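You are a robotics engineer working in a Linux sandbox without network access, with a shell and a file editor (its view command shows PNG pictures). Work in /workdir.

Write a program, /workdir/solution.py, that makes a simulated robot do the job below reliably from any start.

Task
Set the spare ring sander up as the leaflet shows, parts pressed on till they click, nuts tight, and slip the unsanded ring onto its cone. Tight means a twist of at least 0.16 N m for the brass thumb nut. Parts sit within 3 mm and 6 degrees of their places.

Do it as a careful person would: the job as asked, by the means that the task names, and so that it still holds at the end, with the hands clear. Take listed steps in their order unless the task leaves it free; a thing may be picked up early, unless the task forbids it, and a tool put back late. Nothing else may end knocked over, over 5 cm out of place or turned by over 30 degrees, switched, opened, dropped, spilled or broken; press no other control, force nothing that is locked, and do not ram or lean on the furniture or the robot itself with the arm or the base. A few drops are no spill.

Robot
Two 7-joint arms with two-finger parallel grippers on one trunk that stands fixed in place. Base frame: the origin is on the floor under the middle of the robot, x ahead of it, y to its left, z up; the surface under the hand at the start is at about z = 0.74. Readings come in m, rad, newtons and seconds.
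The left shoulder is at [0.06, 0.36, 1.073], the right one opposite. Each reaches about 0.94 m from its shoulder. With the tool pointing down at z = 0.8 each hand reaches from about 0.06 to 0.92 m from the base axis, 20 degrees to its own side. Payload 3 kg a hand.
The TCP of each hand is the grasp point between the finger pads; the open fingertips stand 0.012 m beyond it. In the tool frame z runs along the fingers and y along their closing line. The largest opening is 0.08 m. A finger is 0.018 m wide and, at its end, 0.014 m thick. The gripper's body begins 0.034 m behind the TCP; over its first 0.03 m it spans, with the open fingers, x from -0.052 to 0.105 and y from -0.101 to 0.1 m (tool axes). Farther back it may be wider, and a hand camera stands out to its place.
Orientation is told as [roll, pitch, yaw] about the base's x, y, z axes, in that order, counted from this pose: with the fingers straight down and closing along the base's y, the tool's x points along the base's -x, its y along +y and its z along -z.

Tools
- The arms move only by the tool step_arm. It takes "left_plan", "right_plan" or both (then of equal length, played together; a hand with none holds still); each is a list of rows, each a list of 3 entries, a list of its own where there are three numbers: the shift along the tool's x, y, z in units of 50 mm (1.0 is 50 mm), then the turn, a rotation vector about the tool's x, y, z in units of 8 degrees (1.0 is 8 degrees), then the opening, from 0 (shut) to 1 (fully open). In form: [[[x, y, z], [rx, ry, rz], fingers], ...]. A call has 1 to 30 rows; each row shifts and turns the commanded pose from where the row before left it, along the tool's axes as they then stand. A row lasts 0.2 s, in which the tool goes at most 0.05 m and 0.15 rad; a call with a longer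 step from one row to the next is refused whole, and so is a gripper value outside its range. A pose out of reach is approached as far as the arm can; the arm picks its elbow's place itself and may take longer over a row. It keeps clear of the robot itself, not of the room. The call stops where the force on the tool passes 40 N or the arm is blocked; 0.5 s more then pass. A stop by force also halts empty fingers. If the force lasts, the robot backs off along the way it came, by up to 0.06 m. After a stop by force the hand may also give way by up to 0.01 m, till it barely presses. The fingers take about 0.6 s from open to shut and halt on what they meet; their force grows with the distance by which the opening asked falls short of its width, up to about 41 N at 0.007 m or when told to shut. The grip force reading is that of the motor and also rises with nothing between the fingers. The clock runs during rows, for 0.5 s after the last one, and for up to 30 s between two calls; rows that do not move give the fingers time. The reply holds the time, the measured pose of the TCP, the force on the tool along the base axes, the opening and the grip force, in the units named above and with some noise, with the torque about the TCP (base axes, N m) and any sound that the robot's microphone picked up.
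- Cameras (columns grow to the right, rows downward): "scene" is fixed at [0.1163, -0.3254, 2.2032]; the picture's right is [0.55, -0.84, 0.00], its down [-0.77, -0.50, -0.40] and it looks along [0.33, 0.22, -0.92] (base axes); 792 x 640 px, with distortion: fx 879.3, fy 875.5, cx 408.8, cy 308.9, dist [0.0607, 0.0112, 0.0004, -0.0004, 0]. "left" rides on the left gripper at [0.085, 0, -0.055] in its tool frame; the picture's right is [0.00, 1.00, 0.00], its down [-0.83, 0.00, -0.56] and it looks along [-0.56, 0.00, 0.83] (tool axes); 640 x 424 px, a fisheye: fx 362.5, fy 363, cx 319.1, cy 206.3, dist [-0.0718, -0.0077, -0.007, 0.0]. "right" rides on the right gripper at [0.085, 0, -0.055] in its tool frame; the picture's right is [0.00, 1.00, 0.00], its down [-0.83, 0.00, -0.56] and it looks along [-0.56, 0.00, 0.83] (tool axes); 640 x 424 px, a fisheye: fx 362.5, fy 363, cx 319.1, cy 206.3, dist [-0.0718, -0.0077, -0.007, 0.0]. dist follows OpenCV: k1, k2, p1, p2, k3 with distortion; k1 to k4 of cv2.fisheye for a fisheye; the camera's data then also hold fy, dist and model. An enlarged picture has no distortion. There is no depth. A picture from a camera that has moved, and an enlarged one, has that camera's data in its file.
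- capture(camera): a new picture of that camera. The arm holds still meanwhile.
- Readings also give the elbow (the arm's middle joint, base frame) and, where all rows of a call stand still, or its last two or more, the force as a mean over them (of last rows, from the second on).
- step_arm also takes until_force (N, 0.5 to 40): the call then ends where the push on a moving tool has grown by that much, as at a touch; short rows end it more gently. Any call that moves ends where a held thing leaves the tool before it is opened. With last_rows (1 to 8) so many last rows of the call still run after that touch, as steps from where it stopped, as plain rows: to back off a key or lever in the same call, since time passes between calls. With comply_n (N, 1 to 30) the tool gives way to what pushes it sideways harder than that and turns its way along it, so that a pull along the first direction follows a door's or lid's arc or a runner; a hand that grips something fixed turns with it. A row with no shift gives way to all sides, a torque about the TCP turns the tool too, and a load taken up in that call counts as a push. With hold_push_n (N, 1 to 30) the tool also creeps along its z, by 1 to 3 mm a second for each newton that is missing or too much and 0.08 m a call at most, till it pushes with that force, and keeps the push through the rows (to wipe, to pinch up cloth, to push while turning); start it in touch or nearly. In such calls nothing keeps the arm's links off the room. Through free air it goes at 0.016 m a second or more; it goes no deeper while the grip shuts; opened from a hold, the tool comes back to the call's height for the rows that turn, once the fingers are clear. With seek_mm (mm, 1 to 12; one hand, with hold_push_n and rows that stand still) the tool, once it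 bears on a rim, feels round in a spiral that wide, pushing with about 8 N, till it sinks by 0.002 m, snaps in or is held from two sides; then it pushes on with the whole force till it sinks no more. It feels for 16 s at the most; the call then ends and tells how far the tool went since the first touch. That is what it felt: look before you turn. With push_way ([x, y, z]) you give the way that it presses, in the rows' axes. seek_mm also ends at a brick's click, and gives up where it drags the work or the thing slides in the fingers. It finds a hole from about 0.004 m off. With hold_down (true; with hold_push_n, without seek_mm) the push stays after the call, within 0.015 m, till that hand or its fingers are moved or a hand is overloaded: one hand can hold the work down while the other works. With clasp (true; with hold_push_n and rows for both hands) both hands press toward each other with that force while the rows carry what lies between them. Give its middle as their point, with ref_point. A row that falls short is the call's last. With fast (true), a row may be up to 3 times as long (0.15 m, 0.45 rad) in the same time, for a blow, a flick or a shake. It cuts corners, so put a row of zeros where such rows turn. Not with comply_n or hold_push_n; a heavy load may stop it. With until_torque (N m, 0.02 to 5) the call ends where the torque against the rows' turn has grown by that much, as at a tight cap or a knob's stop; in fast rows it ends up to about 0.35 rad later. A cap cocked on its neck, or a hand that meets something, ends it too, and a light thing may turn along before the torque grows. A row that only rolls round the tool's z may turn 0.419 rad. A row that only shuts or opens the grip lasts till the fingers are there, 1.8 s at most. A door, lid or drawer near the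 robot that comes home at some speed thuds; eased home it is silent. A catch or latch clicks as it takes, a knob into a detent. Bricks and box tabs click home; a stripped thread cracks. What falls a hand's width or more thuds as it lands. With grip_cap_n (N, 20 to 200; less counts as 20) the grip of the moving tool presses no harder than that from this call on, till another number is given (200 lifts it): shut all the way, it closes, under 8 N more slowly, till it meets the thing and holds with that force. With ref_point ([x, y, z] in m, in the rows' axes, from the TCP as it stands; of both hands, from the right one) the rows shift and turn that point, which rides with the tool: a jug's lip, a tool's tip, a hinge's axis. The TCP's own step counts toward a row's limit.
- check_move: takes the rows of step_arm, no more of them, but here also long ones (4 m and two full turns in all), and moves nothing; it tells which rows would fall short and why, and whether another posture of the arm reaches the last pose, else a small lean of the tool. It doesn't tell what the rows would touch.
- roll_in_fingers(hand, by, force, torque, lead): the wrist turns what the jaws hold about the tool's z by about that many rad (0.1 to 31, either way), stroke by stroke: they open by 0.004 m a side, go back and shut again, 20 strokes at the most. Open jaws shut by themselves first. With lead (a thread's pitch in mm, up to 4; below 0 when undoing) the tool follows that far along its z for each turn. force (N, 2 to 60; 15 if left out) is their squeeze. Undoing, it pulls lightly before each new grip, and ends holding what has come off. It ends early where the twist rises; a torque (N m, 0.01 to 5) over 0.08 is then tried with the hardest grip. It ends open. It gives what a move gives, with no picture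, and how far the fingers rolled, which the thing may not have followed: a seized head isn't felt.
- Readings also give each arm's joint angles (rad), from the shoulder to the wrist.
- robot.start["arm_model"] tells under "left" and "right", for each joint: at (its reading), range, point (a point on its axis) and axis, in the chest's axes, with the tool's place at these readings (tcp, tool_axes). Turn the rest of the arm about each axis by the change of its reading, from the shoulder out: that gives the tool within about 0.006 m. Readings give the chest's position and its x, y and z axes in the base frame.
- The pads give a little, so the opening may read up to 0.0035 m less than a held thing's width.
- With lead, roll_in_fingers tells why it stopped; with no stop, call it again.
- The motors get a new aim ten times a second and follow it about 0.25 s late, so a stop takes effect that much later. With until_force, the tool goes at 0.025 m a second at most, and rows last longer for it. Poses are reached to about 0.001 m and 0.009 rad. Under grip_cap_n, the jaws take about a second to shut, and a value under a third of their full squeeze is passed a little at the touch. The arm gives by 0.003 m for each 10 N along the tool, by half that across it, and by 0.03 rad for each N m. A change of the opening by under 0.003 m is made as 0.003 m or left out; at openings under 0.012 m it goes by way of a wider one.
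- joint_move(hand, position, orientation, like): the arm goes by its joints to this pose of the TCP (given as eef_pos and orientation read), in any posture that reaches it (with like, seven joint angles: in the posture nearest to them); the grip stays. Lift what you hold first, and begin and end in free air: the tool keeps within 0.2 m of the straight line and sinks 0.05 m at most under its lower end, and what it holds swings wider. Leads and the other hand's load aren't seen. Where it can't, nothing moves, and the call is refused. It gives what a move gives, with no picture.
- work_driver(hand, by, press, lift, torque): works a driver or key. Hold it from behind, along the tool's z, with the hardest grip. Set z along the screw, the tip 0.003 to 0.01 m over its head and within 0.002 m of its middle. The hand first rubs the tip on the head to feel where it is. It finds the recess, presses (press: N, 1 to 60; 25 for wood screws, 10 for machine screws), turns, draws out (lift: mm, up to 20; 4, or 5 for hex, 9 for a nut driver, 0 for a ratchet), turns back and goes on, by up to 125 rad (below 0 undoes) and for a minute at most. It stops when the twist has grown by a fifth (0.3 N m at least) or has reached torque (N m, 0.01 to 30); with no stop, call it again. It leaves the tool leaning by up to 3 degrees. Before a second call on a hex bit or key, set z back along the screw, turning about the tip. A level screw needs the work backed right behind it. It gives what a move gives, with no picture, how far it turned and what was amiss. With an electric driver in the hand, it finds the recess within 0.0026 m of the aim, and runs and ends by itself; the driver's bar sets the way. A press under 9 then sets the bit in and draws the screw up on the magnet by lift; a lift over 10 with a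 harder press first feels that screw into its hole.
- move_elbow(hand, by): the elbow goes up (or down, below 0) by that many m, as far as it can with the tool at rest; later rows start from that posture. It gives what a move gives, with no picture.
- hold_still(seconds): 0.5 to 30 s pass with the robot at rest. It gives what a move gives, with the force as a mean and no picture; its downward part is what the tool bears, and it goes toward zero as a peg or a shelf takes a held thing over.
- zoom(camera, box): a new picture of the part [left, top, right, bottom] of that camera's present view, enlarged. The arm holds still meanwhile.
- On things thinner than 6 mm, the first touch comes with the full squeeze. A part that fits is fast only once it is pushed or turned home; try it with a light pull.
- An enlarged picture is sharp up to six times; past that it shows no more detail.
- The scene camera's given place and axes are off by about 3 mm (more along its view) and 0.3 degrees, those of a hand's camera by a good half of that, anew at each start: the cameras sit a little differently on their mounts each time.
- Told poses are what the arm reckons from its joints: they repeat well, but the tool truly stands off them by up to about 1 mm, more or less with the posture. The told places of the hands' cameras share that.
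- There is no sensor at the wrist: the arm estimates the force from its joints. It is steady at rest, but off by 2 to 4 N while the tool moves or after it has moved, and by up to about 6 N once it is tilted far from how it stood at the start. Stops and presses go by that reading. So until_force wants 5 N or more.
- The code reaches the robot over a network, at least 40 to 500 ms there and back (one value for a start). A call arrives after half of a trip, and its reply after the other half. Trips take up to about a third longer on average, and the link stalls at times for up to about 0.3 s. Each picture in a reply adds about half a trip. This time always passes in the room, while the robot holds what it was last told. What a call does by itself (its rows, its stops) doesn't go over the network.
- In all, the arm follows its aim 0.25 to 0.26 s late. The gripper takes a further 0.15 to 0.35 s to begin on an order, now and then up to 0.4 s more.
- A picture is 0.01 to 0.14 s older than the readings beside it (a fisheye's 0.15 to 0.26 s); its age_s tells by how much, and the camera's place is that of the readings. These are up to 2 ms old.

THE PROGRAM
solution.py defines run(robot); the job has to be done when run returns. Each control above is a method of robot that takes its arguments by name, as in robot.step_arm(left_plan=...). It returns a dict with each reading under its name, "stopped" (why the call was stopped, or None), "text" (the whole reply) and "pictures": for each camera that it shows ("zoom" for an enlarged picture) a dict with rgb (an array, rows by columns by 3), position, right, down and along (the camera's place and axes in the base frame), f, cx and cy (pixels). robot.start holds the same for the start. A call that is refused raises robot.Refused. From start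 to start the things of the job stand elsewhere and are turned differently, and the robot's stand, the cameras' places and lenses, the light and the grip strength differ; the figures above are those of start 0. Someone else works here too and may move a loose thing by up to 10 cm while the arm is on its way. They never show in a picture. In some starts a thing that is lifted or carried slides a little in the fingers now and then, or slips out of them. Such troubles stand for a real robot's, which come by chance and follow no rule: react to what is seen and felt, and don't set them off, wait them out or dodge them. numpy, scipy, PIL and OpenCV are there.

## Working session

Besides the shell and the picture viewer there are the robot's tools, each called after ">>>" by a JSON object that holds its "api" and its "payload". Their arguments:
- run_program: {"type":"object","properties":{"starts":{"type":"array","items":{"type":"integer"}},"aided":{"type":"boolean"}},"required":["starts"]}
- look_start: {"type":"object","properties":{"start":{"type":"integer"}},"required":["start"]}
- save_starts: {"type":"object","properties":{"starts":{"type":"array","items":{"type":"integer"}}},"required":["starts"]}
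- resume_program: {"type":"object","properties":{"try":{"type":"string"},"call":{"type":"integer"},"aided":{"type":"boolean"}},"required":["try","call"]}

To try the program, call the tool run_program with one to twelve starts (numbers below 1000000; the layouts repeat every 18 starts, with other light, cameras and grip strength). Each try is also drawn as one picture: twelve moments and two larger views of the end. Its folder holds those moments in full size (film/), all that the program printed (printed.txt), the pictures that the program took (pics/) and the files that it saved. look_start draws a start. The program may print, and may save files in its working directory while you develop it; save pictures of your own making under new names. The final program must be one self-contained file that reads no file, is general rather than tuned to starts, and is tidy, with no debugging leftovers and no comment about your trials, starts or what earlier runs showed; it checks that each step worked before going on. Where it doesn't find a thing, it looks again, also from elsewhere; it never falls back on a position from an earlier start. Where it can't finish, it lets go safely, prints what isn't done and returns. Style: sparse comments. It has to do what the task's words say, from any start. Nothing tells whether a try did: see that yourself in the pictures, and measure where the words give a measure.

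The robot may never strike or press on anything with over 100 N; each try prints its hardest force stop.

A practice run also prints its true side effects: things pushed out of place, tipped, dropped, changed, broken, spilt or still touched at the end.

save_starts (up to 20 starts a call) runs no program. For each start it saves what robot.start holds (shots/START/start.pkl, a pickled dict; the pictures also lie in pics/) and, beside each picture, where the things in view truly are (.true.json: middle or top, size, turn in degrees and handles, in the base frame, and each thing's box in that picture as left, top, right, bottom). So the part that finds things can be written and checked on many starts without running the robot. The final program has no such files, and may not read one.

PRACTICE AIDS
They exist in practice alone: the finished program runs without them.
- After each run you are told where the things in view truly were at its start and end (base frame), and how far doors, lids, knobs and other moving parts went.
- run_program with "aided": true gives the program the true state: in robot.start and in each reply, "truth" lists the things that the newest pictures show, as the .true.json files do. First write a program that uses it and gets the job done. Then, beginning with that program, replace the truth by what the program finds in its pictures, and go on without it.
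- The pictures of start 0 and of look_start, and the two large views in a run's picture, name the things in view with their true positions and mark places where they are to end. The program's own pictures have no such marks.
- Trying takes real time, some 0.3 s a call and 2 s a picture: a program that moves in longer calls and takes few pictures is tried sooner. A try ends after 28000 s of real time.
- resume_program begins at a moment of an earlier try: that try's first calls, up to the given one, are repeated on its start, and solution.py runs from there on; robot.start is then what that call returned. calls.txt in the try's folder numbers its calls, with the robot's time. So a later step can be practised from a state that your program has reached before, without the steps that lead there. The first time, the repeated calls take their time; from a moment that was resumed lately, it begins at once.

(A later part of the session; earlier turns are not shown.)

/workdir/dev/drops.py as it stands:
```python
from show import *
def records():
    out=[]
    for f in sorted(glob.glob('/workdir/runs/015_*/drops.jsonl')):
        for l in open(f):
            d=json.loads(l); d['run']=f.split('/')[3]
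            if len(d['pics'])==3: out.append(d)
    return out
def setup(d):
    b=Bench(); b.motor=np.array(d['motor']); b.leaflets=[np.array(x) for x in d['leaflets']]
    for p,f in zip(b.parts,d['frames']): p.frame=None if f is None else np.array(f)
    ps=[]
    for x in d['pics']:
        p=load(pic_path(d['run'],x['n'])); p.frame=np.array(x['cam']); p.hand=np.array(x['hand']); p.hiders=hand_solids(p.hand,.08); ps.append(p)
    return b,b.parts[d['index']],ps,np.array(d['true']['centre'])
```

```bash
cd /workdir; cat src/b_models.py; cat dev/t44.py; cat dev/st.py
```

```text
# ---------------------------------------------------------------- the things

BOTH = (-1, 1)
ALONG_Y = turn(-X * np.pi / 2)
AXIS = dict(at=(0, 0, 88), axes=ALONG_Y)

# The motor's frame lies on the bench under its middle; the long shaft points along +y.
STUDS = [Shape([(0, 162), (2.95, 162), (2.95, 217, -0.8), (0, 217)], at=(0, 36.5 * s, 0)) for s in BOTH]
TOP = [block((-25, -57, 140), (25, 57, 162), 1, 1),
       Shape([(0, 162), (3, 162), (3, 168.4, 0.8), (0, 168.4, 0.8)], (13.5, 20.3)),
       *(block((-3, 7.5 * s, 161), (3, 12.6 * s, 162.2)) for s in BOTH), *STUDS]
HUBS = Shape([(0, -94.7), (26.4, -94.7, 1.5), (26.4, 94.7, 1.5), (0, 94.7)], **AXIS)
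SHAFT = [HUBS, Shape([(0, 94.7), (11, 94.7), (11, 111), (5.96, 111), (5.96, 183, -2), (0, 183)], **AXIS)]
STUB = [HUBS, Shape([(0, -121), (8, -121, -1.25), (8, -94.7), (0, -94.7)], **AXIS)]
BRACKETS = [block((64 * s, 73 * t - 195, 0), corner, 0.5, 0.5) for s in BOTH for t in BOTH
            for corner in ((58 * s, 52 * t - 195, 8), (39.5 * s, 79 * t - 195, 8))]
CASING = [Shape([(0, -88), (27, -88), (46, -81), (58, -70), (65, -55), (65, 55), (58, 70), (46, 81), (27, 88), (0, 88)],
                seen=False, **AXIS),
          *(Shape([(0, -69), (9, -69), (9, 69), (0, 69)], at=(51 * s, 0, 88 + 51 * t), axes=ALONG_Y, seen=False)
            for s in BOTH for t in BOTH),
          block((-55, -50, 0), (55, 50, 40), seen=False), block((-68.5, -26, 70), (-60, 26, 106), seen=False),
          block((-63.6, -58.2, 0), (63.6, 58.2, 8.4), 2, 2), block((55, -27, 62), (91.4, 27, 116), 3, 3)]
MOTOR = [*CASING, *TOP, *SHAFT, STUB[1], *BRACKETS]
RACK = [block((-212.5, -412, 0), (-137.5, 350, 8)),
        *(block((-175 - x, y - half, 8), (-175 + x, y + half, 14)) for x, y, half in (
            (22, 305, 14.5), (18, 245, 9.5), (21, 180, 11.5), (18, 120, 9.5), (16, 55, 11.5), (14.5, -27, 13),
            (12, -119, 4), (16.5, -192, 6), (12, -260, 4), (17, -325, 9), (14, -380, 10.5)))]
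# The wall, and the end of the bench where another job stands.
KEEP_OFF = [block((290, -900, 0), (400, 1200, 900)), block((-400, 555, 0), (-80, 1200, 25)),
            block((-80, 555, 0), (90, 1200, 140)), block((80, 535, 0), (290, 1200, 275))]

# A leaflet's frame lies in the middle of its front foot.
LEAFLET = [block((54, -225, -40), (107, 225, 277), axes=turn(Y * 27 * DEG)), block((50, -225, 0), (300, 225, 90))]
LEAFLET_RIM = [Lines([(135, -210, 265), (0, -210, 0), (0, 210, 0), (135, 210, 265)])]

HAND = [block((22, -13, -80), (110, 13, -45)), block((-22, -101, -64), (22, 101, -34)),
        block((-32, -101, -107), (32, 101, -64)), block((-52, -16, -77), (-22, 16, -41)),
        block((-25, -88, -147), (25, 88, -110)), Shape([(0, -160), (44, -160), (44, -107), (0, -107)])]
PAD = [block((-9, 0, -5), (9, 14.5, 12))]
FINGER = [*PAD, block((-10.5, 10, -34), (10.5, 26, -20)),
          block((-10.5, 5.6, -22), (10.5, 19.6, -5), axes=turn(X * 31 * DEG))]


def finger_frames(gap):
    return [pose(Y * gap / 2), pose(-Y * gap / 2, turn(Z * np.pi))]


def pad_lines(gap):
    chains = [[(8.78, 2, 10.4), (8.78, 13.8, 10.4)], [(8.78, 2, -4.83), (8.78, 9, -4.83)],
              [(8.78, 9.47, 9.9), (8.78, 9.47, -4.3)], [(8.78, 14.35, 9.7), (8.78, 14.35, -4.1)],
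              [(-8.78, 2, -4.83), (-8.78, 6.5, -4.83)]]
    return [Lines(*((chain + Y * gap / MM / 2) * (1, s, 1) for chain in chains for s in BOTH))]


PALM = [*itertools.product((-12, -4, 4, 12), range(-92, 93, 8), [-34]), *((x, 0, -45) for x in range(32, 105, 8))]
HAND_SKIN = np.r_[skin(HAND[:2], 11 * MM), np.array(PALM) * MM, skin(HAND[2:], 16 * MM)]
HAND_SKIN = HAND_SKIN[distance(HAND, np.eye(4), HAND_SKIN + Z * 0.5 * MM) > -0.1 * MM]
PAD_SKIN, FINGER_SKIN = skin(PAD, 4 * MM), skin(FINGER[1:], 8 * MM)
FINGER_ROOM = np.r_[np.full(len(PAD_SKIN), 1.0 * MM), np.full(len(FINGER_SKIN), 2 * MM)]
HAND_ROOM = np.r_[FINGER_ROOM, FINGER_ROOM, np.full(len(HAND_SKIN), 4 * MM)]
SPARE = 10 * MM
PAD_FACE = np.array([(x, 0, z) for x in np.linspace(-8, 8, 9) for z in np.linspace(-4, 10, 8)]) * MM
PAD_CORNERS = np.array([(9 * s * MM, 14 * t * MM, 12 * MM, 1) for s in BOTH for t in BOTH])
HAND_CORNERS = np.array([(x, y, shape.high[2], 1) for shape in HAND[:4]
                         for x in (shape.low[0], shape.high[0]) for y in (shape.low[1], shape.high[1])])


def hand_points(gap):
    return np.vstack([*(apply(frame, np.r_[PAD_SKIN, FINGER_SKIN]) for frame in finger_frames(gap)), HAND_SKIN])


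# Colours against the bench's wood: log brightness, log red/green, log blue/green; then their spreads.
BLACK = (-0.15, -0.22, 0.18), (0.45, 0.08, 0.1)
GREY = (0.5, -0.19, 0.12), (0.3, 0.06, 0.07)
STEEL = (0.7, -0.18, 0.12), (0.6, 0.09, 0.1)
WHITE = (0.88, -0.18, 0.1), (0.35, 0.07, 0.08)
RED = (-0.08, 0.33, 0.11), (0.5, 0.12, 0.12)
TAN = (0.7, -0.1, -0.07), (0.3, 0.06, 0.08)
BRASS = (0.1, 0.0, -0.7), (0.9, 0.25, 0.3)
BLUE = (0.35, -0.38, 0.21), (0.4, 0.07, 0.08)
GREEN = (0.45, -0.28, 0.12), (0.45, 0.045, 0.06)

SPINS = [Z * angle * DEG for angle in range(0, 360, 15)]
HALF_TURNS = [Z * 0, Z * np.pi]
FLAT, ON_EDGE, ON_SIDE, UPSET = Z * 0, Y * np.pi / 2, X * np.pi / 2, X * np.pi


class Kind:
    """A sort of part. `holds` are (middle, closing axis, width) in mm, `twins` the turns that leave it alike,
    `rests` the turns in which it can lie, the handiest first; turned by `reverse` it fits as well; set down
    tilted by `rocks` degrees, it still comes to rest."""

    def __init__(self, name, shapes, colour, holds, twins=SPINS, rests=(ON_EDGE, FLAT), reverse=None, squeeze=200,
                 rocks=0):
        self.name, self.shapes, self.colour, self.reverse, self.squeeze = name, shapes, colour, reverse, squeeze
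        self.rocks = turn([FLAT] + [Y * s * rocks * DEG for s in BOTH if rocks])
        self.points = skin(shapes, 6 * MM)
        self.twins = pose(axes=turn(twins))
        self.round = twins is SPINS
        self.rests, self.size = turn(rests), length(self.points, axis=1).max()
        tilts = (78, 90, 96, 106, 117) if self.size > 0.05 else range(0, 181 if reverse is None else 91, 15)
        self.postures = [turn(Z * yaw) @ axes for axes in (turn(np.outer(tilts, Y) * DEG) if self.round else self.rests)
                         for yaw in np.arange(0, 1, 1 / (1 + int((20 + 400 * self.size) * length(axes[:2, 2]))) if self.round else 1 / 36) * 2 * np.pi]
        found = []
        for middle, closing, width in holds:
            level = np.c_[np.cross(closing, np.roll(closing, 1)), closing, np.roll(closing, 1)]
            axes = turn(np.arange(0, 360, 5)[:, None] * DEG * closing) @ level
            grips = np.vstack([pose((middle - axes @ (side, 0, depth)) * MM, axes)
                               for side in (0, 4, -4, 7, -7) for depth in (2.5, 6, 8.5, 10)])
            gaps = distance(shapes, np.eye(4), apply(grips, PAD_FACE + Y * width / 2 * MM), 2 * MM)
            touch = np.clip(1 - gaps / (1.5 * MM), 0, 1).mean(1)
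            found.append((grips, np.full(len(grips), width * MM), touch))
        grips, widths, touch = (np.concatenate(each) for each in zip(*found))
        for width in set(widths):
            touch[widths == width] /= touch[widths == width].max()
        firm = touch > 0.35
        self.grips, self.widths, self.costs = grips[firm], widths[firm], 3 * (1 - touch[firm]) ** 2

    def standing(self, axes, place):
        return pose(place - Z * (self.points @ axes[2]).min(), axes)

    def lying(self, frame, level):
        """The frame in which it comes to rest on the bench from this one."""
        ups = np.vstack([self.twins[:, :3, :3] @ rest[2] for rest in self.rests]) @ frame[:3, :3].T
        if self.round:
            ups = np.array([rest[2, 2] * frame[:3, 2] + length(rest[2, :2]) * unit(across(Z, frame[:3, 2]))
                            for rest in self.rests])
        return self.standing(turn(swing(ups[ups[:, 2].argmax()], Z)) @ frame[:3, :3], np.r_[frame[:2, 3], level])

    def set_down(self, rest, place):
        """The frames in which it may be let go to lie in that rest, and their costs."""
        twins = turn(HALF_TURNS if self.round else [FLAT])
        options = [(self.standing(turn(Z * yaw * DEG) @ rest @ rock @ twin, place), 0.3 * (k > 0))
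                   for k, rock in enumerate(self.rocks) for twin in twins for yaw in range(0, 360, 30)]
        return (np.array(each) for each in zip(*options))


def disc(name, colour, radius, bore, width, *bevels):
    holds = [((0, 0, 0), Y, 2 * radius), *(((radius - 6, 0, 0), Z * s, width) for s in BOTH)]
    kind = Kind(name, [tube(radius, bore, width, *bevels)], colour, holds, reverse=UPSET, rocks=7)
    kind.costs += 2 * (kind.widths < kind.widths.max())
    return kind


CAPACITOR = Kind('capacitor', [block((-13, -20, -16), (13, 20, 16), 1.5, 1.5, 1.5)], BLACK,
                 [(middle, closing * s, width) for s in BOTH for middle, closing, width in (
                     ((0, 0, 0), X, 26), ((0, 0, 7), X, 26), ((0, 0, 0), Z, 32), ((-5, 0, 0), Z, 32), ((0, 0, 0), Y, 40),
                     *(((6.5 * t, 0, 13 * u), Y, 40) for t in BOTH for u in BOTH),
                     *(((0, 14 * t, 13), X, 26) for t in BOTH))],
                 [FLAT], (FLAT, ON_EDGE, -ON_EDGE, ON_SIDE, -ON_SIDE, UPSET), reverse=Z * np.pi,
                 rocks=10)
COVER = Kind('capacitor cover',
             [Shape([(9.8, -21), (12.3, -21), (12.3, 21, 7), (-60, 21), (-60, 18.5), (9.8, 18.5, 4.5)], (11.1, 41.7)),
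              Lines(*(circle((0, 36.5 * s, 21), 3.7) for s in BOTH))], GREY,
             [((0, 0, height), X * s, 46.8) for s in BOTH for height in (6, -8)] + [((0, 0, 0), Z * s, 42) for s in BOTH],
             HALF_TURNS, (FLAT, ON_EDGE, -ON_EDGE, UPSET))
NUT = Kind('thumb nut', [Shape([(3.3, -8), (5.3, -8), (5.3, -1.3), (12, -1.3), (12, 8, -0.62), (3.3, 8, -0.85)])],
           BRASS, [((0, 0, 3), Y, 24)], rests=(FLAT, ON_EDGE / 2, ON_EDGE, UPSET), rocks=7)
FLANGE = disc('flange', STEEL, 16.95, 6.34, 10.05)
DRUM = disc('emery drum', (RED, TAN), 26.9, 6.34, 20)
FELT = disc('felt wheel', WHITE, 23.94, 6.34, 14)
COLLAR = disc('locking collar', BLACK, 12.95, 6.22, 14)
PAN = Kind('dust pan',
           [Shape([(-120, -18), (11, -18, 5), (11, 18, 0.8), (8.2, 18, 0.8), (8.2, -15.5, 3), (-120, -15.5)], (44, 59))],
           BLUE, [(middle, closing * s, 2.8) for s in BOTH for t in BOTH
                  for middle, closing in (((53.6 * t, 0, 8), X), ((0, 68.6 * t, 8), Y))], HALF_TURNS, [FLAT])
TAPER = Kind('steel taper',
             [Shape([(8, -67.5, -0.5), (11.6, -67.5, -0.5), (11.6, -37.5, 2), (1.55, 67.5), (0, 67.5),
                     (0, -43), (8, -43)])], STEEL, [((0, 0, height), Y, 23) for height in (-50, -44)], rests=[Y * 95 * DEG])
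CONE = Kind('sandpaper cone',
            [Shape([(11.36, -55), (13, -55), (11.9, -42.4), (13.9, -42.4), (13.9, -37), (11.4, -37), (3.06, 55), (0, 55),
                    (0, 52), (1.6, 52)])], RED, [((0, 0, -42), Y, 27)], rests=[Y * 96.5 * DEG], squeeze=20)
CLAMP = disc('clamp ring', BRASS, 14.32, 11.53, 9, 0.6, 0.47)
RING = disc('unsanded ring', STEEL, 11.17, 9.66, 12.05, 0.33, 0.35)


class Seat:
    """Where a part goes, in the motor's frame and in mm: it enters along -`way` over the last `depth`, and a click
    fit stops `detent` short till it is pressed. `site` is what it is aimed at, `pocket` its place in the rack,
    `fork` the opening that bears on its back, `aside` the side from which it has to come."""

    def __init__(self, kind, middle, way, depth, site, pocket=None, detent=0, fork=None, aside=(0, 0, 0)):
        self.kind, self.way, self.depth, self.site, self.detent = kind, way, depth * MM, site, detent * MM
        self.frame = pose(np.array(middle) * MM, turn(swing(Z, way)))
        self.pocket = pocket and pose(np.array((-175, *pocket)) * MM, self.frame[:3, :3])
        self.fork, self.aside = fork, np.array(aside) * MM


SEATS = [Seat(CAPACITOR, (0, 0, 178), Z, 6.3, TOP, detent=5, fork=0),
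         Seat(COVER, (0, 0, 183), Z, 54.5, TOP),
         Seat(NUT, (0, 36.5, 218), Z, 7, STUDS),
         Seat(NUT, (0, -36.5, 218), Z, 7, STUDS),
         Seat(FLANGE, (0, 116, 88), Y, 72, SHAFT, (245, 24.8), fork=16),
         Seat(DRUM, (0, 131, 88), Y, 62, SHAFT, (305, 34.6), fork=16),
         Seat(FELT, (0, 148, 88), Y, 42, SHAFT, (180, 31.7), fork=16),
         Seat(FLANGE, (0, 160, 88), Y, 28, SHAFT, (120, 24.8), fork=16),
         Seat(COLLAR, (0, 174, 88), Y, 16, SHAFT, (55, 21), detent=1.5, fork=14),
         Seat(PAN, (0, -195, 18), Z, 8.3, BRACKETS, aside=(0, -16, 0)),
         Seat(TAPER, (0, -166, 88), -Y, 22.3, STUB, (-77.5, 19.6), detent=2, fork=0),
         Seat(CONE, (0, -189, 88), -Y, 99.5, STUB, (-230, 21), detent=1.5, fork=0),
         Seat(CLAMP, (0, -156.5, 88), -Y, 92, STUB, (-325, 22), detent=2, fork=24),
         Seat(RING, (0, -176.5, 88), -Y, 73.5, STUB, (-380, 19), fork=20)]
from drops import *
import t11
from t11 import FA,desc
from multiprocessing import Pool
R=records(); F=pickle.load(open('/tmp/rec.pkl','rb'))
def scene(k):
    d=R[k]; b=Bench(); b.motor=np.array(d['motor']); b.leaflets=[np.array(x) for x in d['leaflets']]; i=d['index']
    for j,p in enumerate(b.parts):
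        p.placed=j<i; p.frame=b.motor@p.seat.frame if j<i else None if p.seat.pocket is None else b.motor@p.seat.pocket
    p=b.parts[i]; p.frame=F[k][0].copy(); return b,p
def one(k):
    b,p=scene(k); arms=[FA(1),FA(-1)]; t0=time.time()
    s=f"{k}:{p.kind.name.split()[-1][:5]} {' '.join('%d'%x for x in (p.frame-b.motor)[:3,3]*1000)} t{R[k]['true']['tilt']}:"; ok=0
    try:
        for _ in range(7):
            m=plan(b,arms,p)
            if not m:
                if R[k]['index']>=10: raise Trouble('no grip')
                s+=' rake'+str(t11.rake(b,arms,p,0).count('@')); continue
            a=m.arm; arms.sort(key=lambda x:x is not a); s+=' carry'
            a.gap=a.opening=m.width+SPARE; b.route(a,m.source[-1]); a.pose=m.source[-1]; a.load=p; a.grip=m.grip; a.opening=m.width; p.frame=None
            b.route(a,shifted(m.target[0],p.seat.way*(p.seat.depth+.014)+p.seat.aside) if m.seated else m.target[-1])
            a.load=None; a.pose=m.target[-1]; p.frame=m.frame if m.seated else p.kind.lying(m.frame,b.level)
            if m.seated: ok=1; break
        else: s+=' ENDLESS'
    except Trouble as e: s+=f' TROUBLE {e}'
    return ok,R[k]['index'],s+(f' [{time.time()-t0:.0f}s]' if time.time()-t0>20 else '')
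if __name__=='__main__':
    sel=[int(a) for a in sys.argv[1:]] or [k for k in range(len(R)) if k not in (31,73)]
    with Pool(2) as p: out=p.map(one,sel,1)
    print(sum(o[0] for o in out),len(out))
    print(' | '.join(o[2] for o in sorted(out) if not o[0] or not o[2].endswith(': carry')))
from t11 import *
def state(run,t=None):
    fs=sorted(glob.glob(f'/workdir/runs/{run}/state*.pkl'),key=lambda f:int(os.path.basename(f)[5:-4]))
    d=pickle.load(open(fs[-1] if t is None else f'/workdir/runs/{run}/state{t}.pkl','rb'))
    b=Bench(); b.motor=d['motor']; b.leaflets=d['leaflets']
    for p,f in zip(b.parts,d['frames']): p.frame=f
    arms=[]
    for x in d['arms']:
        a=FA(x['side']); a.aim=x['aim']; a.gap=x['gap']; a.opening=x['opening']; a.load=None if x['load'] is None else b.parts[x['load']]; a.grip=x['grip']; a.width=x['width']; arms.append(a)
    return b,arms,d
```

```bash
cd /workdir; cat src/d_arm.py; cat src/z_dev.py; cat dev/x2.py; cat dev/t11.py
```

```text
# ---------------------------------------------------------------- arms

UPPER_ARM, FOREARM, FOREARM_SLANT = 0.3266, 0.3928, 12.1 * DEG
# Balls that cover the forearm: share of the way from wrist to elbow, offset toward the other arm, radius.
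FOREARM_BALLS = np.array([*((share, 0, 0.068) for share in (0, 0.2, 0.4, 0.6)),
                          (0, 0.08, 0.057), (0.15, 0.085, 0.045), (0.3, 0.08, 0.045)])
FULL_GAP = 0.08
SHOULDER = np.array([0.06, 0.36, 1.073])
PLAIN_POSTURE = [0, 0.4, 0, 1.5, 0, 1.3, 0]


class Trouble(Exception):
    """A step has not worked."""


class NoWay(Trouble):
    """The hand cannot be brought to a place."""


def posture(side, hands):
    """Wrist and elbow with the elbow up, and the least room (rad, or 2 cm of reach) left to a limit of the arm."""
    way, shoulder = hands[..., :3, 2], SHOULDER * (1, side, 1)
    wrist = flange = hands[..., :3, 3] - 0.207 * way
    for _ in range(5):
        span = length(wrist - shoulder, axis=-1, keepdims=True)
        ahead = (wrist - shoulder) / span
        up = unit(across(Z, ahead))
        bend = np.arccos(np.clip((span ** 2 + FOREARM ** 2 - UPPER_ARM ** 2) / (2 * span * FOREARM), -1, 1))
        fore = ahead * np.cos(bend + FOREARM_SLANT) - up * np.sin(bend + FOREARM_SLANT)
        out = unit(across(fore, way))
        before, wrist = wrist, flange - 0.088 * out
    elbow = wrist - FOREARM * (ahead * np.cos(bend) - up * np.sin(bend))
    twist = np.arccos(np.clip((unit(np.cross(way, fore)) * np.cross(ahead, up)).sum(-1), -1, 1))
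    pitch = np.arccos(np.clip((fore * way).sum(-1), -1, 1))
    back = -hands[..., :3, 0]
    roll = side * np.arctan2((np.cross(back, out) * way).sum(-1), (back * out).sum(-1))
    roll = (roll + 0.785 + np.pi) % (2 * np.pi) - np.pi
    stretch = (UPPER_ARM + FOREARM - length(wrist - shoulder, axis=-1)) / 0.02
    folded = 2.5 * (pitch - 0.17) - length(wrist - before, axis=-1) / 0.03
    return wrist, elbow, np.min([stretch, 2.0 - twist, folded, 3.0 - pitch, 2.8 - np.abs(roll)], axis=0)


def leaning(yaw, tilt):
    return turn(Z * yaw) @ DOWN @ turn(Y * tilt)


def glide(start, end, long_way=False, stride=0.04):
    """Poses from one to the other on a straight line, the lean and the yaw changing evenly."""
    leans = [swing(-Z, frame[:3, 2]) for frame in (start, end)]
    yaws = [turn_of(turn(-lean) @ frame[:3, :3] @ DOWN)[2] for lean, frame in zip(leans, (start, end))]
    spin = (yaws[1] - yaws[0] + np.pi) % (2 * np.pi) - np.pi
    spin -= long_way * np.sign(spin) * 2 * np.pi
    shift = end[:3, 3] - start[:3, 3]
    count = int(max(length(shift) / stride, np.hypot(spin, length(leans[1] - leans[0])) / 0.12)) + 1
    share = np.arange(1, count + 1)[:, None] / count
    axes = turn(leans[0] + share * (leans[1] - leans[0])) @ turn(Z * (yaws[0] + share * spin)) @ DOWN
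    return pose(start[:3, 3] + share * shift, axes)


def apart(one, other):
    """Distance and angle between two frames."""
    return length(one[:3, 3] - other[:3, 3]), length(turn_of(one[:3, :3].T @ other[:3, :3]))


def alike(frames, frame):
    """Which frames are turned much as that one."""
    return (frames[:, :3, :3] * frame[:3, :3]).sum((1, 2)) > 2.8


class Arm:
    def __init__(self, robot, name):
        self.robot, self.name, self.side = robot, name, 1 if name == 'left' else -1
        self.shoulder, self.lens = SHOULDER * (1, self.side, 1), Picture(robot.start['pictures'][name])
        self.eye, self.gap, self.clicks, self.pops = CAMERA, FULL_GAP, 0, 0
        self.load, self.grip, self.width = None, None, 0
        self.read(robot.start)
        self.aim = self.pose

    def listen(self, reply):
        sounds = ' '.join(line for line in reply['text'].splitlines() if 'heard' in line)
        self.clicks += sounds.count('snap')
        self.pops += sounds.count('pop')

    def read(self, reply):
        axes = Rotation.from_euler('xyz', reply[self.name + '_orientation']).as_matrix() @ DOWN
        self.pose = pose(reply[self.name + '_eef_pos'], axes)
        self.opening, self.force = reply[self.name + '_opening'], np.array(reply[self.name + '_ft_force'])
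        yaw, pitch = reply[self.name + '_joint angles'][:2]
        self.wound = abs(yaw) > 1.6 and pitch < 0  # the shoulder is turned back to front
        self.listen(reply)
        trace(self, reply)  #DEV
        if self.load and (self.opening < 0.4 * self.width or 'left the tool' in (reply['stopped'] or '')):
            self.load.hint, self.load, self.aim = (self.pose @ inverse(self.grip))[:3, 3], None, self.pose
            raise Trouble('it slipped out of the fingers')
        return reply['stopped']

    def follow(self, poses, pace=0.048, rest=0, **options):
        """Moves through the poses at `pace` a row; gives the reason if it was stopped.

        Rows count from the commanded pose, `aim`, and are taken to 0.1 mm."""
        rows, aims = [], [self.aim]
        for there in [*poses, *[None] * rest]:
            there = aims[-1] if there is None else there
            shift, angle = apart(aims[-1], there)
            for left in range(int(max(shift / pace, angle / 0.147)) + 1, 0, -1):
                step = inverse(aims[-1]) @ there
                step = np.r_[np.round(step[:3, 3] / left, 4), np.round(turn_of(step) / left, 3)]
                rows.append([(step[:3] / 0.05).tolist(), (step[3:] / (8 * DEG)).tolist(), self.gap / FULL_GAP])
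                aims.append(aims[-1] @ nudge(step))
        for first in range(0, len(rows), 30):
            reply = self.robot.step_arm(**{self.name + '_plan': rows[first:first + 30]}, **options)
            stopped = self.read(reply)
            if not stopped and 'out of reach' in reply['text'] and apart(self.pose, aims[:first + 31][-1])[0] > 8 * MM:
                self.aim = self.pose
                raise NoWay(f'the {self.name} arm fell short')
            if stopped:
                self.aim = self.pose
                return stopped
        self.aim = aims[-1]
        if not options and apart(aims[0], self.aim)[0] > 0.02:
            off = inverse(self.aim) @ self.pose
            astray = length(off[:3, 3]) > 1.6 * MM or length(turn_of(off)) > 1.2 * DEG
            log('off', (self.pose - self.aim)[:3, 3] / MM, length(turn_of(off)) / DEG, to='log.txt' if astray else 'calls.log')  #DEV
            self.aim = self.aim @ nudge(np.r_[off[:3, 3], turn_of(off)] * (1 if astray else 0.3))
        return None

    def move(self, poses, pace=0.048, **options):
        stopped = self.follow(poses, pace, **options)
        if stopped:
            raise Trouble(f'the {self.name} arm was stopped: {stopped}')

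    def straighten(self):
        """Goes by the joints to a place high over the bench, in the plain posture."""
        with suppress(self.robot.Refused):
            self.read(self.robot.joint_move(hand=self.name, position=[0.68, 0.42 * self.side, 1.14],
                                            orientation=[0, 0, 0], like=PLAIN_POSTURE))
            self.aim = self.pose

    def set_gap(self, gap, **options):
        self.gap = min(gap, FULL_GAP)
        self.follow([], rest=1, **options)

    def approach(self, goal, force, pace=1.5 * MM):
        """Goes toward `goal`, giving way sideways, until it is resisted with `force` or something clicks;
        gives the distance left."""
        way, clicks, left = unit((goal - self.aim)[:3, 3]), self.clicks, np.inf
        for _ in range(6):
            stopped = self.follow([goal], pace, rest=2, until_force=force)
            before, left = left, (goal - self.pose)[:3, 3] @ way
            log('approach left', left / MM, 'side', ((self.pose - goal)[:3, 3] + way * left) / MM, 'of', force, 'F', self.force, bool(stopped))  #DEV
            if stopped and 'as much as was asked' in stopped:
                self.aim = shifted(goal, -way * left)
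            if not stopped or self.clicks > clicks or before - left < MM:
                break
            goal = pose(self.pose[:3, 3] + way * left, goal[:3, :3])
        return left

    def push(self, way, force, travel, aside=0 * Z):
        """Pushes along `way`, harder by steps up to `force`, until something clicks or gives by `travel`.

        The arm yields least toward its shoulder, so the aim is steered to keep the push straight; the tool is
        led onto the line that runs `aside` from where it begins."""
        clicks, idle, start = self.clicks, self.force, self.pose[:3, 3]
        out = unit(start - self.shoulder)
        give = (0.55 * np.eye(3) - 0.33 * np.outer(out, out)) * MM
        for wanted in (*range(7, force - 1, 4), force, force, force):
            step = give @ (wanted * way + self.force - idle) * 0.85 + across(start + aside - self.pose[:3, 3], way) * 0.6
            stopped = self.follow([shifted(self.aim, step)], 1.2 * MM, rest=3)
            log('push', wanted, 'F', self.force - idle, 'went', (self.pose[:3, 3] - start) / MM, 'aim', (self.aim - self.pose)[:3, 3] / MM)  #DEV
            if stopped or self.clicks > clicks or (self.pose[:3, 3] - start) @ way > travel:
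                break
        self.follow([pose(self.pose[:3, 3], self.aim[:3, :3])], 4 * MM, rest=2)

    def feel(self, way):
        """Feels round for the opening while pushing along `way`."""
        self.follow([], rest=3, hold_push_n=10, seek_mm=3, push_way=(way @ self.pose[:3, :3]).tolist())
        self.aim = self.pose

    def solids(self, hand, gap):
        """What hides things from the hand's own camera, the load last."""
        solids = [(HAND[1:2], hand), *((FINGER, hand @ frame) for frame in finger_frames(gap))]
        return solids + [(self.load.kind.shapes, hand @ inverse(self.grip))] if self.load else solids

    def picture(self, reply, key):
        picture = Picture(reply['pictures'][key])
        picture.hand = picture.told @ inverse(CAMERA)
        picture.frame = picture.hand @ self.eye
        picture.hiders = self.solids(picture.hand, self.opening)
        self.listen(reply)
        trace_picture(self, reply, picture)  #DEV
        return picture

    def capture(self):
        return self.picture(self.robot.capture(camera=self.name), self.name)

    def zoom(self, points, margin=6 * MM):
        """An enlarged picture of these points."""
        points = apply(inverse(self.pose @ self.eye), points)
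        size = np.array(self.lens.rgb.shape[1::-1])
        pixels = np.clip(self.lens.project(points), 0, size)
        low, high = pixels.min(0), pixels.max(0)
        half = np.clip((high - low).max() / 2 + margin * self.lens.focal[0] / length(points.mean(0)), 40, 205)
        middle = np.clip((low + high) / 2, half, size - half).astype(int)
        box = np.r_[middle - int(half), middle + int(half)].tolist()
        return self.picture(self.robot.zoom(camera=self.name, box=box), 'zoom')

    def calibrate(self):
        """Finds how the camera sits on the hand, from the edges of the finger pads."""
        sights = []
        for gap in (0.024, FULL_GAP):
            self.set_gap(gap)
            self.follow([], rest=1)
            lines = pad_lines(self.opening)
            points = apply(self.pose, np.vstack(lines[0].chains))
            for group in (points,) if gap < FULL_GAP else np.split(points.reshape(-1, 2, 2, 3), 2, axis=1):
                picture = self.zoom(group.reshape(-1, 3))
                picture.hiders = []
                sights.append(Sight(picture, lines, lambda six: (np.eye(4), CAMERA @ nudge(six)), step=0.7 * MM))
        six, share = max((fit(sights, [1.8 * MM, 1.8 * MM, 3 * MM] + [0.2 * DEG] * 3) for _ in range(4)),
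                         key=lambda each: each[1])
        log('eye', self.name, np.round(six * 1000, 1), round(share, 2))  #DEV
        if share > 0.7:
            self.eye = CAMERA @ nudge(six)


import os, time, traceback  #DEV
LIMIT = 7000  #DEV
KEEP_ON, SKIP, T0, STATE = True, (), time.time(), dict(t=0, truth=[], pic=0)  #DEV
NAMES = dict(zip((CAPACITOR, COVER, NUT, FLANGE, DRUM, FELT, COLLAR, PAN, TAPER, CONE, CLAMP, RING), ('black capacitor', 'capacitor cover', 'brass thumb nut', 'steel flange', 'emery drum', 'hard felt wheel', 'black locking collar', 'blue dust pan', 'steel taper', 'sandpaper cone', 'brass clamp ring', 'unsanded ring')))  #DEV
def text(x):  #DEV
    if isinstance(x, (list, tuple, np.ndarray)): return '[' + ' '.join(text(e) for e in x) + ']'  #DEV
    return (f'{x:.2f}' if abs(x) < 10 else f'{x:.1f}') if isinstance(x, (float, np.floating)) else str(x)  #DEV
def log(*words, to='log.txt'):  #DEV
    if STATE['t']: open(to, 'a').write(f"{STATE['t']:.0f} " + ' '.join(text(w) for w in words) + '\n')  #DEV
def describe(h):  #DEV
    lean = swing(-Z, h[:3, 2]); yaw = turn_of(turn(-lean) @ h[:3, :3] @ DOWN)[2]; t = h[:3, :3].T @ lean  #DEV
    return f'{yaw/DEG:.0f}/{t[1]/DEG:.0f}' + (f'/{t[0]/DEG:.0f}' if abs(t[0]) > .02 else '')  #DEV
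def trace(arm, reply):  #DEV
    STATE['t'], STATE['truth'] = reply['time_s'], reply.get('truth', STATE['truth'])  #DEV
    STATE['pic'] += STATE['t'] > 0  #DEV
    if time.time() - T0 > LIMIT: raise SystemExit('dev time limit')  #DEV
    extra = [l for l in reply['text'].splitlines() if not l.startswith(('left_', 'right_', 'chest', 'time_s', 'stops so far', 'truth')) and 'until_force' not in l]  #DEV
    log(STATE['pic'], arm.name[0], arm.pose[:3, 3] / MM, describe(arm.pose), 'F', arm.force, 'op', arm.opening / MM, 'q', reply[arm.name + '_joint angles'], 'room', posture(arm.side, arm.pose)[2], 'elbow', (posture(arm.side, arm.pose)[1] - reply[arm.name + '_elbow']) / MM, 'W', round(time.time() - T0), extra, to='calls.log')  #DEV
    if any('heard' in l for l in extra): log('HEARD', [l for l in extra if 'heard' in l])  #DEV
    if reply.get('stopped') and 'as much as was asked' not in reply['stopped']: log('STOPPED', reply['stopped'][:150])  #DEV
def trace_picture(arm, reply, picture):  #DEV
    STATE['truth'] = reply.get('truth', []); STATE['pic'] += 1; picture.number = STATE['pic']  #DEV
    log(STATE['pic'], 'picture', to='calls.log')  #DEV
def audit(pictures, shapes, frame, six, share, sigma):  #DEV
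    if not STATE['t']: return  #DEV
    kind = next((k for k in NAMES if k.shapes is shapes), None)  #DEV
    name = kind.name if kind else next(k for k, v in globals().items() if v is shapes)  #DEV
    true = [np.array(t['centre']) - frame[:3, 3] for t in STATE['truth'] if kind and t['name'] == NAMES[kind]]  #DEV
    numbers = [p.number for p in pictures]  #DEV
    log('fit', name, numbers, 'share', share, 'moved', six[:3] / MM, six[3:] / DEG, *(('true-est', min(true, key=length) / MM) if true else ('at', frame[:3, 3] / MM, turn_of(frame)[2] / DEG)))  #DEV
    import json; open('fits.jsonl', 'a').write(json.dumps(dict(name=name, pics=numbers, share=share, sigma=list(map(float, sigma)), frame=frame.tolist(), cams=[p.frame.tolist() for p in pictures], hiders=[[f.tolist() for _, f in p.hiders] for p in pictures], true=(min(true, key=length) + frame[:3, 3]).tolist() if true else None)) + '\n')  #DEV
def hopeless(part, trouble):  #DEV
    part.troubles = getattr(part, 'troubles', 0) + 1  #DEV
    return KEEP_ON and ('no grip' in str(trouble) or 'not found' in str(trouble) or part.troubles >= 3)  #DEV
def skipped(part):  #DEV
    return part.kind.name in SKIP  #DEV
def dump(job):  #DEV
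    import pickle; b = job.bench  #DEV
    pickle.dump(dict(motor=b.motor, leaflets=b.leaflets, frames=[p.frame for p in b.parts], goal=STATE.get('goal'), arms=[dict(name=a.name, side=a.side, aim=a.aim, pose=a.pose, gap=a.gap, opening=a.opening, load=a.load and b.parts.index(a.load), grip=a.grip, width=a.width) for a in job.arms]), open(f"state{STATE['t']:.0f}.pkl", 'wb'))  #DEV
def hand_solids(hand, gap): return [(HAND[1:2], hand), *((FINGER, hand @ frame) for frame in finger_frames(gap))]  #DEV

import json
def truth_of(kind, near):
    ts=[t for t in STATE['truth'] if t['name']==NAMES[kind]]
    return min(ts,key=lambda t:length(np.subtract(t['centre'][:2],near[:2]))) if ts else None
def drop(job, part, rng, pace):
    bench=job.bench
    move=plan(bench,job.arms,part)
    for _ in range(2):
        if not move:
            job.rake(part); move=plan(bench,job.arms,part)
    if not move: log('NOPLAN',part.kind.name); return
    arm=move.arm
    log('== carry', part.kind.name, arm.name, describe(move.source[0]), '>', describe(move.target[0]), move.seated, move.cost)
    if not job.take(part,move): 
        move=plan(bench,job.arms,part); arm=move.arm
        if not job.take(part,move): return
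    seat=part.seat
    goal=shifted(move.target[0],seat.way*(seat.depth+.014)+seat.aside) if move.seated else move.target[-1]
    poses=bench.route(arm,goal); rows=[]; aims=[arm.aim]
    for there in [*poses,None,None]:
        there=aims[-1] if there is None else there
        shift,angle=apart(aims[-1],there)
        for left in range(int(max(shift/pace,angle/.147))+1,0,-1):
            step=inverse(aims[-1])@there; step=np.r_[np.round(step[:3,3]/left,4),np.round(turn_of(step)/left,3)]
            rows.append([(step[:3]/.05).tolist(),(step[3:]/(8*DEG)).tolist(),0]); aims.append(aims[-1]@nudge(step))
    k=0 if rng.random()<.15 else rng.integers(0,max(1,len(rows)-2)); rows=rows[:k+4]
    if k==0: rows=[[[0,0,0],[0,0,0],0] for _ in range(4)]
    for r in rows[k:]: r[2]=min(1,(arm.width+.012)/.08)
    grip=arm.grip; arm.load=None
    for first in range(0,len(rows),30): arm.read(job.robot.step_arm(**{arm.name+'_plan':rows[first:first+30]}))
    arm.aim=arm.pose; arm.gap=.08; arm.follow([],rest=8); hand=arm.pose
    at=aims[min(k+1,len(aims)-1)]@inverse(grip)
    others=[p.frame for p in bench.parts]
    rec=dict(name=part.kind.name,index=bench.parts.index(part),pace=pace,k=int(k),rows=len(aims),at=at.tolist(),hand=hand.tolist(),motor=bench.motor.tolist(),leaflets=[l.tolist() for l in bench.leaflets],frames=[None if f is None else f.tolist() for f in others],pics=[])
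    def keep(p): rec['pics'].append(dict(n=p.number,cam=p.frame.tolist(),hand=p.hand.tolist())); return p
    arm=job.view(patch(hand[:3,3],bench.level+.01,.06),[arm],but=part,span=.33); keep(arm.capture())
    known=[p.frame[:3,3] for p in bench.parts if p.kind is part.kind and p.frame is not None]
    ts=[t for t in STATE['truth'] if t['name']==NAMES[part.kind] and all(length(np.subtract(t['centre'],c))>.012 for c in known)]
    if not ts:
        STATE['truth']=job.robot.capture(camera='scene').get('truth',[]); STATE['pic']+=1; log(STATE['pic'],'picture',to='calls.log')
        ts=[t for t in STATE['truth'] if t['name']==NAMES[part.kind] and all(length(np.subtract(t['centre'],c))>.012 for c in known)]
    t=ts[0] if ts else None; rec['true']=t
    log('DROP',part.kind.name,'pace',pace,k,len(aims),'from',(at-bench.motor)[:3,3]/MM,'to',t and (np.array(t['centre'])-bench.motor[:3,3])/MM)
    if t and t['centre'][2]>.7:
        c=np.array(t['centre']); size=length(part.kind.points,axis=1).max(); eye=None; c2=c+rng.normal(size=3)*(.004,.004,0)
        with suppress(NoWay):
            for _ in range(2):
                pts=patch(c2,bench.level+.015,max(size,.02))
                arm=job.view(pts,but=part,span=max(.2,.08+size),unlike=eye)
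                eye=keep(arm.zoom(patch(c2,bench.level+.015,size),25*MM)).frame[:3,3]
        part.frame=pose(c,turn(Z*(t['yaw']+90)*DEG)@part.kind.rests[0])
    open('drops.jsonl','a').write(json.dumps(rec)+'\n')
def run(robot):
    job=Job(robot); job.survey(); bench=job.bench
    rng=np.random.default_rng(int(abs(robot.start['left_eef_pos'][0])*1e6)+int(robot.start['pictures']['left']['rgb'].sum()))
    for lost in sorted(bench.parts,key=lambda each: each.kind is not PAN):
        if lost.frame is None:
            with suppress(Trouble): job.find(lost)
    order=[9,0,1,2,3]+list(range(4,9))+[10,11,12,13]; mount_taper=rng.random()<.6
    for i in [0,1,2,3]:
        part=bench.parts[i]
        try:
            for _ in range(2):
                if part.frame is None: job.find(part)
                if not plan(bench,job.arms,part): job.rake(part)
        except Trouble as e: log('TROUBLE',part.kind.name,e); dump(job)
        except Exception: log('CRASH',traceback.format_exc())
        if job.arms[0].load: job.put_away(job.arms[0])
    for i in order:
        part=bench.parts[i]
        try:
            if job.arms[0].load: job.put_away(job.arms[0])
            if part.frame is None: continue
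            if i==9 or i==10 and mount_taper:
                job.carry(part)
                if part.placed: part.frame=bench.motor@part.seat.frame
            elif i in (1,3) and rng.random()<.5: continue
            else: drop(job,part,rng,rng.choice([.048,.02]))
        except Trouble as e: log('TROUBLE',part.kind.name,e); dump(job)
        except Exception: log('CRASH',traceback.format_exc())
    job.finish()
from tool import *
import sol
NAMES={'black capacitor':CAPACITOR,'capacitor cover':COVER,'brass thumb nut':NUT,'blue dust pan':PAN}
class FA(Arm):
    def __init__(s,side): s.side=side; s.name='LR'[side<0]; s.aim=pose((.33,.56*side,1.12),DOWN); s.load=None; s.gap=s.opening=.08; s.shoulder=SHOULDER*(1,side,1)
    pose=property(lambda s:s.aim,lambda s,v:setattr(s,'aim',v))
def alltruth(n):
    out=[]
    for cam in ('scene','left','right'):
        for t in json.load(open(f'/workdir/shots/{n}/pics/000_{cam}.true.json'))['things']:
            if not any(t['name']==o['name'] and length(np.subtract(t['centre'],o['centre']))<.005 for o in out): out.append(t)
    if n==2: out.append(dict(name='black capacitor',centre=[.879,.148,.753],yaw=YAW2))
    if n==17: out.append(dict(name='brass thumb nut',centre=[.804,.103,.748],yaw=0))
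    return out
YAW2=175.4
LEAF={0:(.11,-.3),1:(.11,-.26),2:(.115,-.25),3:(.085,-.33),4:(.087,-.363),5:(.085,-.26),6:(.1,-.37),7:(.1,-.37),8:(.11,-.28),9:(.066,-.374),10:(.09,-.25),11:(.07,-.33),12:(.1,-.35),13:(.09,-.33),14:(.085,-.376),15:(.09,-.27),16:(.1,-.33),17:(.08,-.38)}
def world(n):
    b=Bench(); b.motor=Fof(n); b.leaflets=[b.motor@pose((*LEAF[n],0))]; ts=alltruth(n)
    for p in b.parts:
        if p.seat.pocket is not None: p.frame=b.motor@p.seat.pocket
        else:
            t=next((t for t in ts if NAMES.get(t['name']) is p.kind),None)
            if t is None: continue
            ts.remove(t); R=turn(Z*(t['yaw']+90)*DEG)
            if p.kind is CAPACITOR: R=turn(Z*(t['yaw']-90)*DEG)@turn(Y*np.pi/2)
            p.frame=pose(t['centre'],R)
    return b
def desc(h):
    lean=swing(-Z,h[:3,2]); yaw=turn_of(turn(-lean)@h[:3,:3]@DOWN)[2]
    t=h[:3,:3].T@lean
    return f'{yaw/DEG:.0f}/{t[1]/DEG:.0f}'+(f'/{t[0]/DEG:.0f}' if abs(t[0])>.02 else '')
def rake(b,arms,p,noise=0):
    taper=b.parts[10]; m=rake_grip(b,arms,taper,p)
    if not m: raise Trouble('no rake')
    a=m.arm; s=f' RAKE {a.name}{desc(m.source[0])}'; home=taper.frame
    a.gap=a.opening=m.width+SPARE; b.route(a,m.source[-1]); a.pose=m.source[-1]; a.load=taper; a.grip=m.grip; a.width=a.opening=m.width; taper.frame=None
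    for k in range(6):
        g,st=rake_stroke(b,a,a.grip,p)
        if not g: s+=' stuck'; break
        st=(*st[1:],st[0]); b.route(a,st[0]); a.pose=shifted(st[2],(st[0]-st[1])[:3,3])
        p.frame=pose(p.frame[:3,3]+st[3]+noise*RANDOM.normal(size=3)*(.006,.006,0),turn(Z*noise*RANDOM.normal()*.3)@p.frame[:3,:3])
        s+=f' {desc(st[1])}s{np.arccos(-(st[1]@inverse(a.grip))[2,2])/DEG:.0f}c{b.clearance(a,np.array(st[:3]),.023,b.solids(p)).min()*1000:.0f}@{np.round((p.frame-b.motor)[:2,3]*1000)}'
        pts=p.frame[:3,3]+np.vstack(circle((0,0,0),.06)); c,h=b.viewpoint(a,pts,but=p,span=.3); b.route(a,h); a.pose=h; s+=f'v{c:.1f}'
        if plan(b,arms,p): break
    put=Choices(b,a,taper,home@TAPER.twins,held=True); m=pair_up(put,put); b.route(a,m.target[-1]); a.pose=m.target[-1]; a.load=None; taper.frame=home
    return s
if __name__=='__main__':
  for n in map(int,sys.argv[1:]):
    b=world(n); arms=[FA(1),FA(-1)]; out=[]; T0=time.time()
    for p in b.parts:
        if p.frame is None: out.append(p.kind.name+' unknown'); p.frame=b.motor@p.seat.frame; continue
        if os.environ.get('LOOSE') and p.seat.pocket is not None: p.frame=b.motor@p.seat.frame; continue
        s=p.kind.name.split()[-1]+':'; t0=time.time()
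        try:
            for k in range(6):
                m=plan(b,arms,p)
                if not m: s+=rake(b,arms,p,float(os.environ.get('NOISE',0))); continue
                a=m.arm; arms.sort(key=lambda x:x is not a)
                s+=f' {a.name}{desc(m.source[0])}>{desc(m.target[0])}'+('' if m.seated else f'@{(m.frame-b.motor)[:2,3]*100}'.replace(' ',''))+f'({m.cost:.1f})'
                a.gap=a.opening=m.width+SPARE; b.route(a,m.source[-1]); a.pose=m.source[-1]; a.load=p; a.grip=m.grip; a.opening=m.width; p.frame=None
                b.route(a,shifted(m.target[0],p.seat.way*(p.seat.depth+.014)+p.seat.aside) if m.seated else m.target[-1])
                a.load=None; a.pose=m.target[-1]; p.frame=m.frame if m.seated else p.kind.lying(m.frame,.74)
                if m.seated: break
            else: s+=' ENDLESS'
        except Trouble as e:
            s+=f' TROUBLE {e}'; p.frame=b.motor@p.seat.frame
            for a in arms: a.load=None; a.pose=pose((.33,.56*a.side,1.12),DOWN)
            b.parts[10].frame=b.motor@b.parts[10].seat.pocket
        if p.kind is NUT: p.frame=shifted(p.frame,-Z*.006)
        out.append(s+(f' [{time.time()-t0:.0f}s]' if time.time()-t0>4 else ''))
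    print(n,f'{time.time()-T0:.0f}s',' | '.join(out),flush=True)
```

```bash
cd /workdir/dev; export OMP_NUM_THREADS=1 OPENBLAS_NUM_THREADS=1; cat tool.py | head -30; cat ed.py; time timeout 570 python t44.py
```

```text
import sys, json, glob, os, time, pickle
import numpy as np, cv2
np.set_printoptions(precision=2, suppress=True, linewidth=170)
def build(parts='abcdefghz'):
    return ''.join(open(f).read() for f in sorted(glob.glob('/workdir/src/?_*.py')) if os.path.basename(f)[0] in parts)
open('/workdir/dev/sol.py','w').write(build())
sys.path.insert(0,'/workdir/dev')
from sol import *
def load(path, eye=None):
    if '*' in path: path=sorted(glob.glob(path))[0][:-4]
    d=json.load(open(path+'.json')); d['rgb']=cv2.imread(path+'.png')[:,:,::-1].copy()
    p=Picture(d); p.name=path.split('/')[-1]
    if eye is not None: p.frame=p.told@nudge(np.array(eye))
    return p
def draw(p, solids, im=None, col=(0,255,0), step=0.0008, hide=True):
    im=np.clip(p.rgb,0,255).astype(np.uint8).copy() if im is None else im
    for sh,T in solids:
        pts,_=Sight(p,sh,None,[s for s in solids if s[0] is not sh] if hide else [],step).edges(T,p.frame)
        for u in p.pixels(apply(T,pts)): im[int(round(u[1])),int(round(u[0]))]=col
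    return im
def sheet(ims, cols, out='/tmp/m.png', scale=1):
    ims=[cv2.resize(i,None,fx=scale,fy=scale,interpolation=cv2.INTER_AREA) if scale!=1 else i for i in ims]
    h=max(i.shape[0] for i in ims)+3; w=max(i.shape[1] for i in ims)+3
    W=np.zeros((h*((len(ims)+cols-1)//cols),w*cols,3),np.uint8)
    for k,i in enumerate(ims): W[k//cols*h:k//cols*h+i.shape[0],k%cols*w:k%cols*w+i.shape[1]]=i
    cv2.imwrite(out,W[:,:,::-1])
def crop(p,im,c,r,size=480):
    u=p.pixels(np.array([c]))[0]; k=r*p.focal[0]/length(c-p.frame[:3,3])
    M=np.array([[size/2/k,0,size/2-u[0]*size/2/k],[0,size/2/k,size/2-u[1]*size/2/k]])
    return cv2.warpAffine(im,M,(size,size),flags=cv2.INTER_LINEAR)
def sub(f,a,b):
    f='/workdir/src/'+f; s=open(f).read(); assert s.count(a)==1,(f,a,s.count(a)); open(f,'w').write(s.replace(a,b))
def between(f,a,b,new):
    f='/workdir/src/'+f; s=open(f).read(); assert s.count(a)==1,(a,s.count(a)); i=s.index(a); j=s.index(b,i+len(a)) if b else len(s); open(f,'w').write(s[:i]+new+s[j:])
74 92
68:capac -37 143 14 t180: rake1 carry carry carry carry carry carry ENDLESS [78s] | 11:cover 251 265 19 t0: TROUBLE no rake | 30:nut 20 72 11 t90: rake1 carry carry carry carry carry carry ENDLESS [49s] | 58:nut -121 151 7 t180: rake1 carry carry carry carry carry carry ENDLESS [111s] | 47:nut -109 13 8 t180: carry carry carry carry carry carry carry ENDLESS [198s] | 3:flang -92 178 5 t0: carry carry carry carry carry carry carry ENDLESS [85s] | 74:drum 172 -71 26 t90: TROUBLE no rake | 90:colla -28 74 11 t22: TROUBLE there is no free way for the hand | 28:taper -87 -154 8 t95: TROUBLE no grip | 91:cone -1 -305 9 t96: TROUBLE no grip | 43:ring 102 -299 14 t90: TROUBLE no grip | 55:ring -1 -271 14 t90: TROUBLE no grip | 80:ring 81 -522 14 t90: TROUBLE no grip | 8:ring 36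 -204 5 t0: TROUBLE no grip | 92:ring 44 -228 4 t180: TROUBLE no grip | 20:ring 25 -271 10 t90: TROUBLE no grip | 44:ring 31 -183 6 t180: TROUBLE no grip | 67:ring 23 -277 10 t90: TROUBLE no grip | 0:capac -44 147 12 t90: carry carry carry | 10:capac -95 147 10 t90: carry carry carry | 21:capac 62 294 12 t90: carry carry | 29:capac -18 364 13 t90: carry carry carry | 34:capac -225 367 20 t90: carry carry carry | 45:capac -274 53 13 t90: carry carry | 57:capac 7 233 15 t0: carry carry carry | 83:capac -103 449 12 t90: carry carry | 46:nut -10 113 9 t44: rake1 carry | 84:nut 71 121 7 t0: rake2 carry | 36:nut 103 208 11 t90: carry carry | 13:flang -175 272 11 t180: rake1 carry | 49:drum 0 159 8 t0: rake1 carry carry | 87:drum 268 219 26 t90: rake1 carry carry | 89:flang 240 166 4 t180: rake1 carry | 17:colla -7 154 5 t0: rake1 carry | 63:colla 144 375 13 t90: carry carry | 79:cone -69 -280 8 t97: carry carry | 9:ring 27 -329 10 t90: carry carry
real	7m40.271s
user	15m2.411s
sys	0m3.385s
```

```bash
cd /workdir/runs; ls -d */ | sed 's/_start.*//' | sort | uniq -c | awk '{printf "%s:%s ",$2,$1}'; echo; grep -H "slipped" */log.txt | cut -c1-120; cat ../dev/drops.py | head -20
```

```text
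002:1 003:1 004:1 005:1 006:1 007:3 008:3 009:3 010:12 011:3 012:2 013:12 014:12 015:12 016:12 017:1 018:1 019:12 020:1 021:1 022:1 023:1 024:1 025:1 026:12 
013_start16/log.txt:140 TROUBLE capacitor it slipped out of the fingers
013_start16/log.txt:214 TROUBLE capacitor cover it slipped out of the fingers
013_start3/log.txt:297 TROUBLE capacitor cover it slipped out of the fingers
013_start7/log.txt:1749 TROUBLE steel taper it slipped out of the fingers
014_start14/log.txt:97 TROUBLE capacitor it slipped out of the fingers
014_start14/log.txt:120 TROUBLE capacitor it slipped out of the fingers
015_start11/log.txt:526 TROUBLE clamp ring it slipped out of the fingers
016_start31/log.txt:155 TROUBLE capacitor it slipped out of the fingers
016_start35/log.txt:264 TROUBLE thumb nut it slipped out of the fingers
019_start42/log.txt:358 TROUBLE thumb nut it slipped out of the fingers
019_start42/log.txt:609 TROUBLE thumb nut it slipped out of the fingers
019_start45/log.txt:200 TROUBLE capacitor it slipped out of the fingers
019_start45/log.txt:288 TROUBLE capacitor it slipped out of the fingers
023_start43/log.txt:324 TROUBLE capacitor it slipped out of the fingers
026_start55/log.txt:245 TROUBLE capacitor it slipped out of the fingers
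026_start56/log.txt:677 TROUBLE thumb nut it slipped out of the fingers
026_start56/log.txt:1432 TROUBLE thumb nut it slipped out of the fingers
026_start63/log.txt:227 TROUBLE capacitor it slipped out of the fingers
from show import *
def records():
    out=[]
    for f in sorted(glob.glob('/workdir/runs/015_*/drops.jsonl')):
        for l in open(f):
            d=json.loads(l); d['run']=f.split('/')[3]
            if len(d['pics'])==3: out.append(d)
    return out
def setup(d):
    b=Bench(); b.motor=np.array(d['motor']); b.leaflets=[np.array(x) for x in d['leaflets']]
    for p,f in zip(b.parts,d['frames']): p.frame=None if f is None else np.array(f)
    ps=[]
    for x in d['pics']:
        p=load(pic_path(d['run'],x['n'])); p.frame=np.array(x['cam']); p.hand=np.array(x['hand']); p.hiders=hand_solids(p.hand,.08); ps.append(p)
    return b,b.parts[d['index']],ps,np.array(d['true']['centre'])
```

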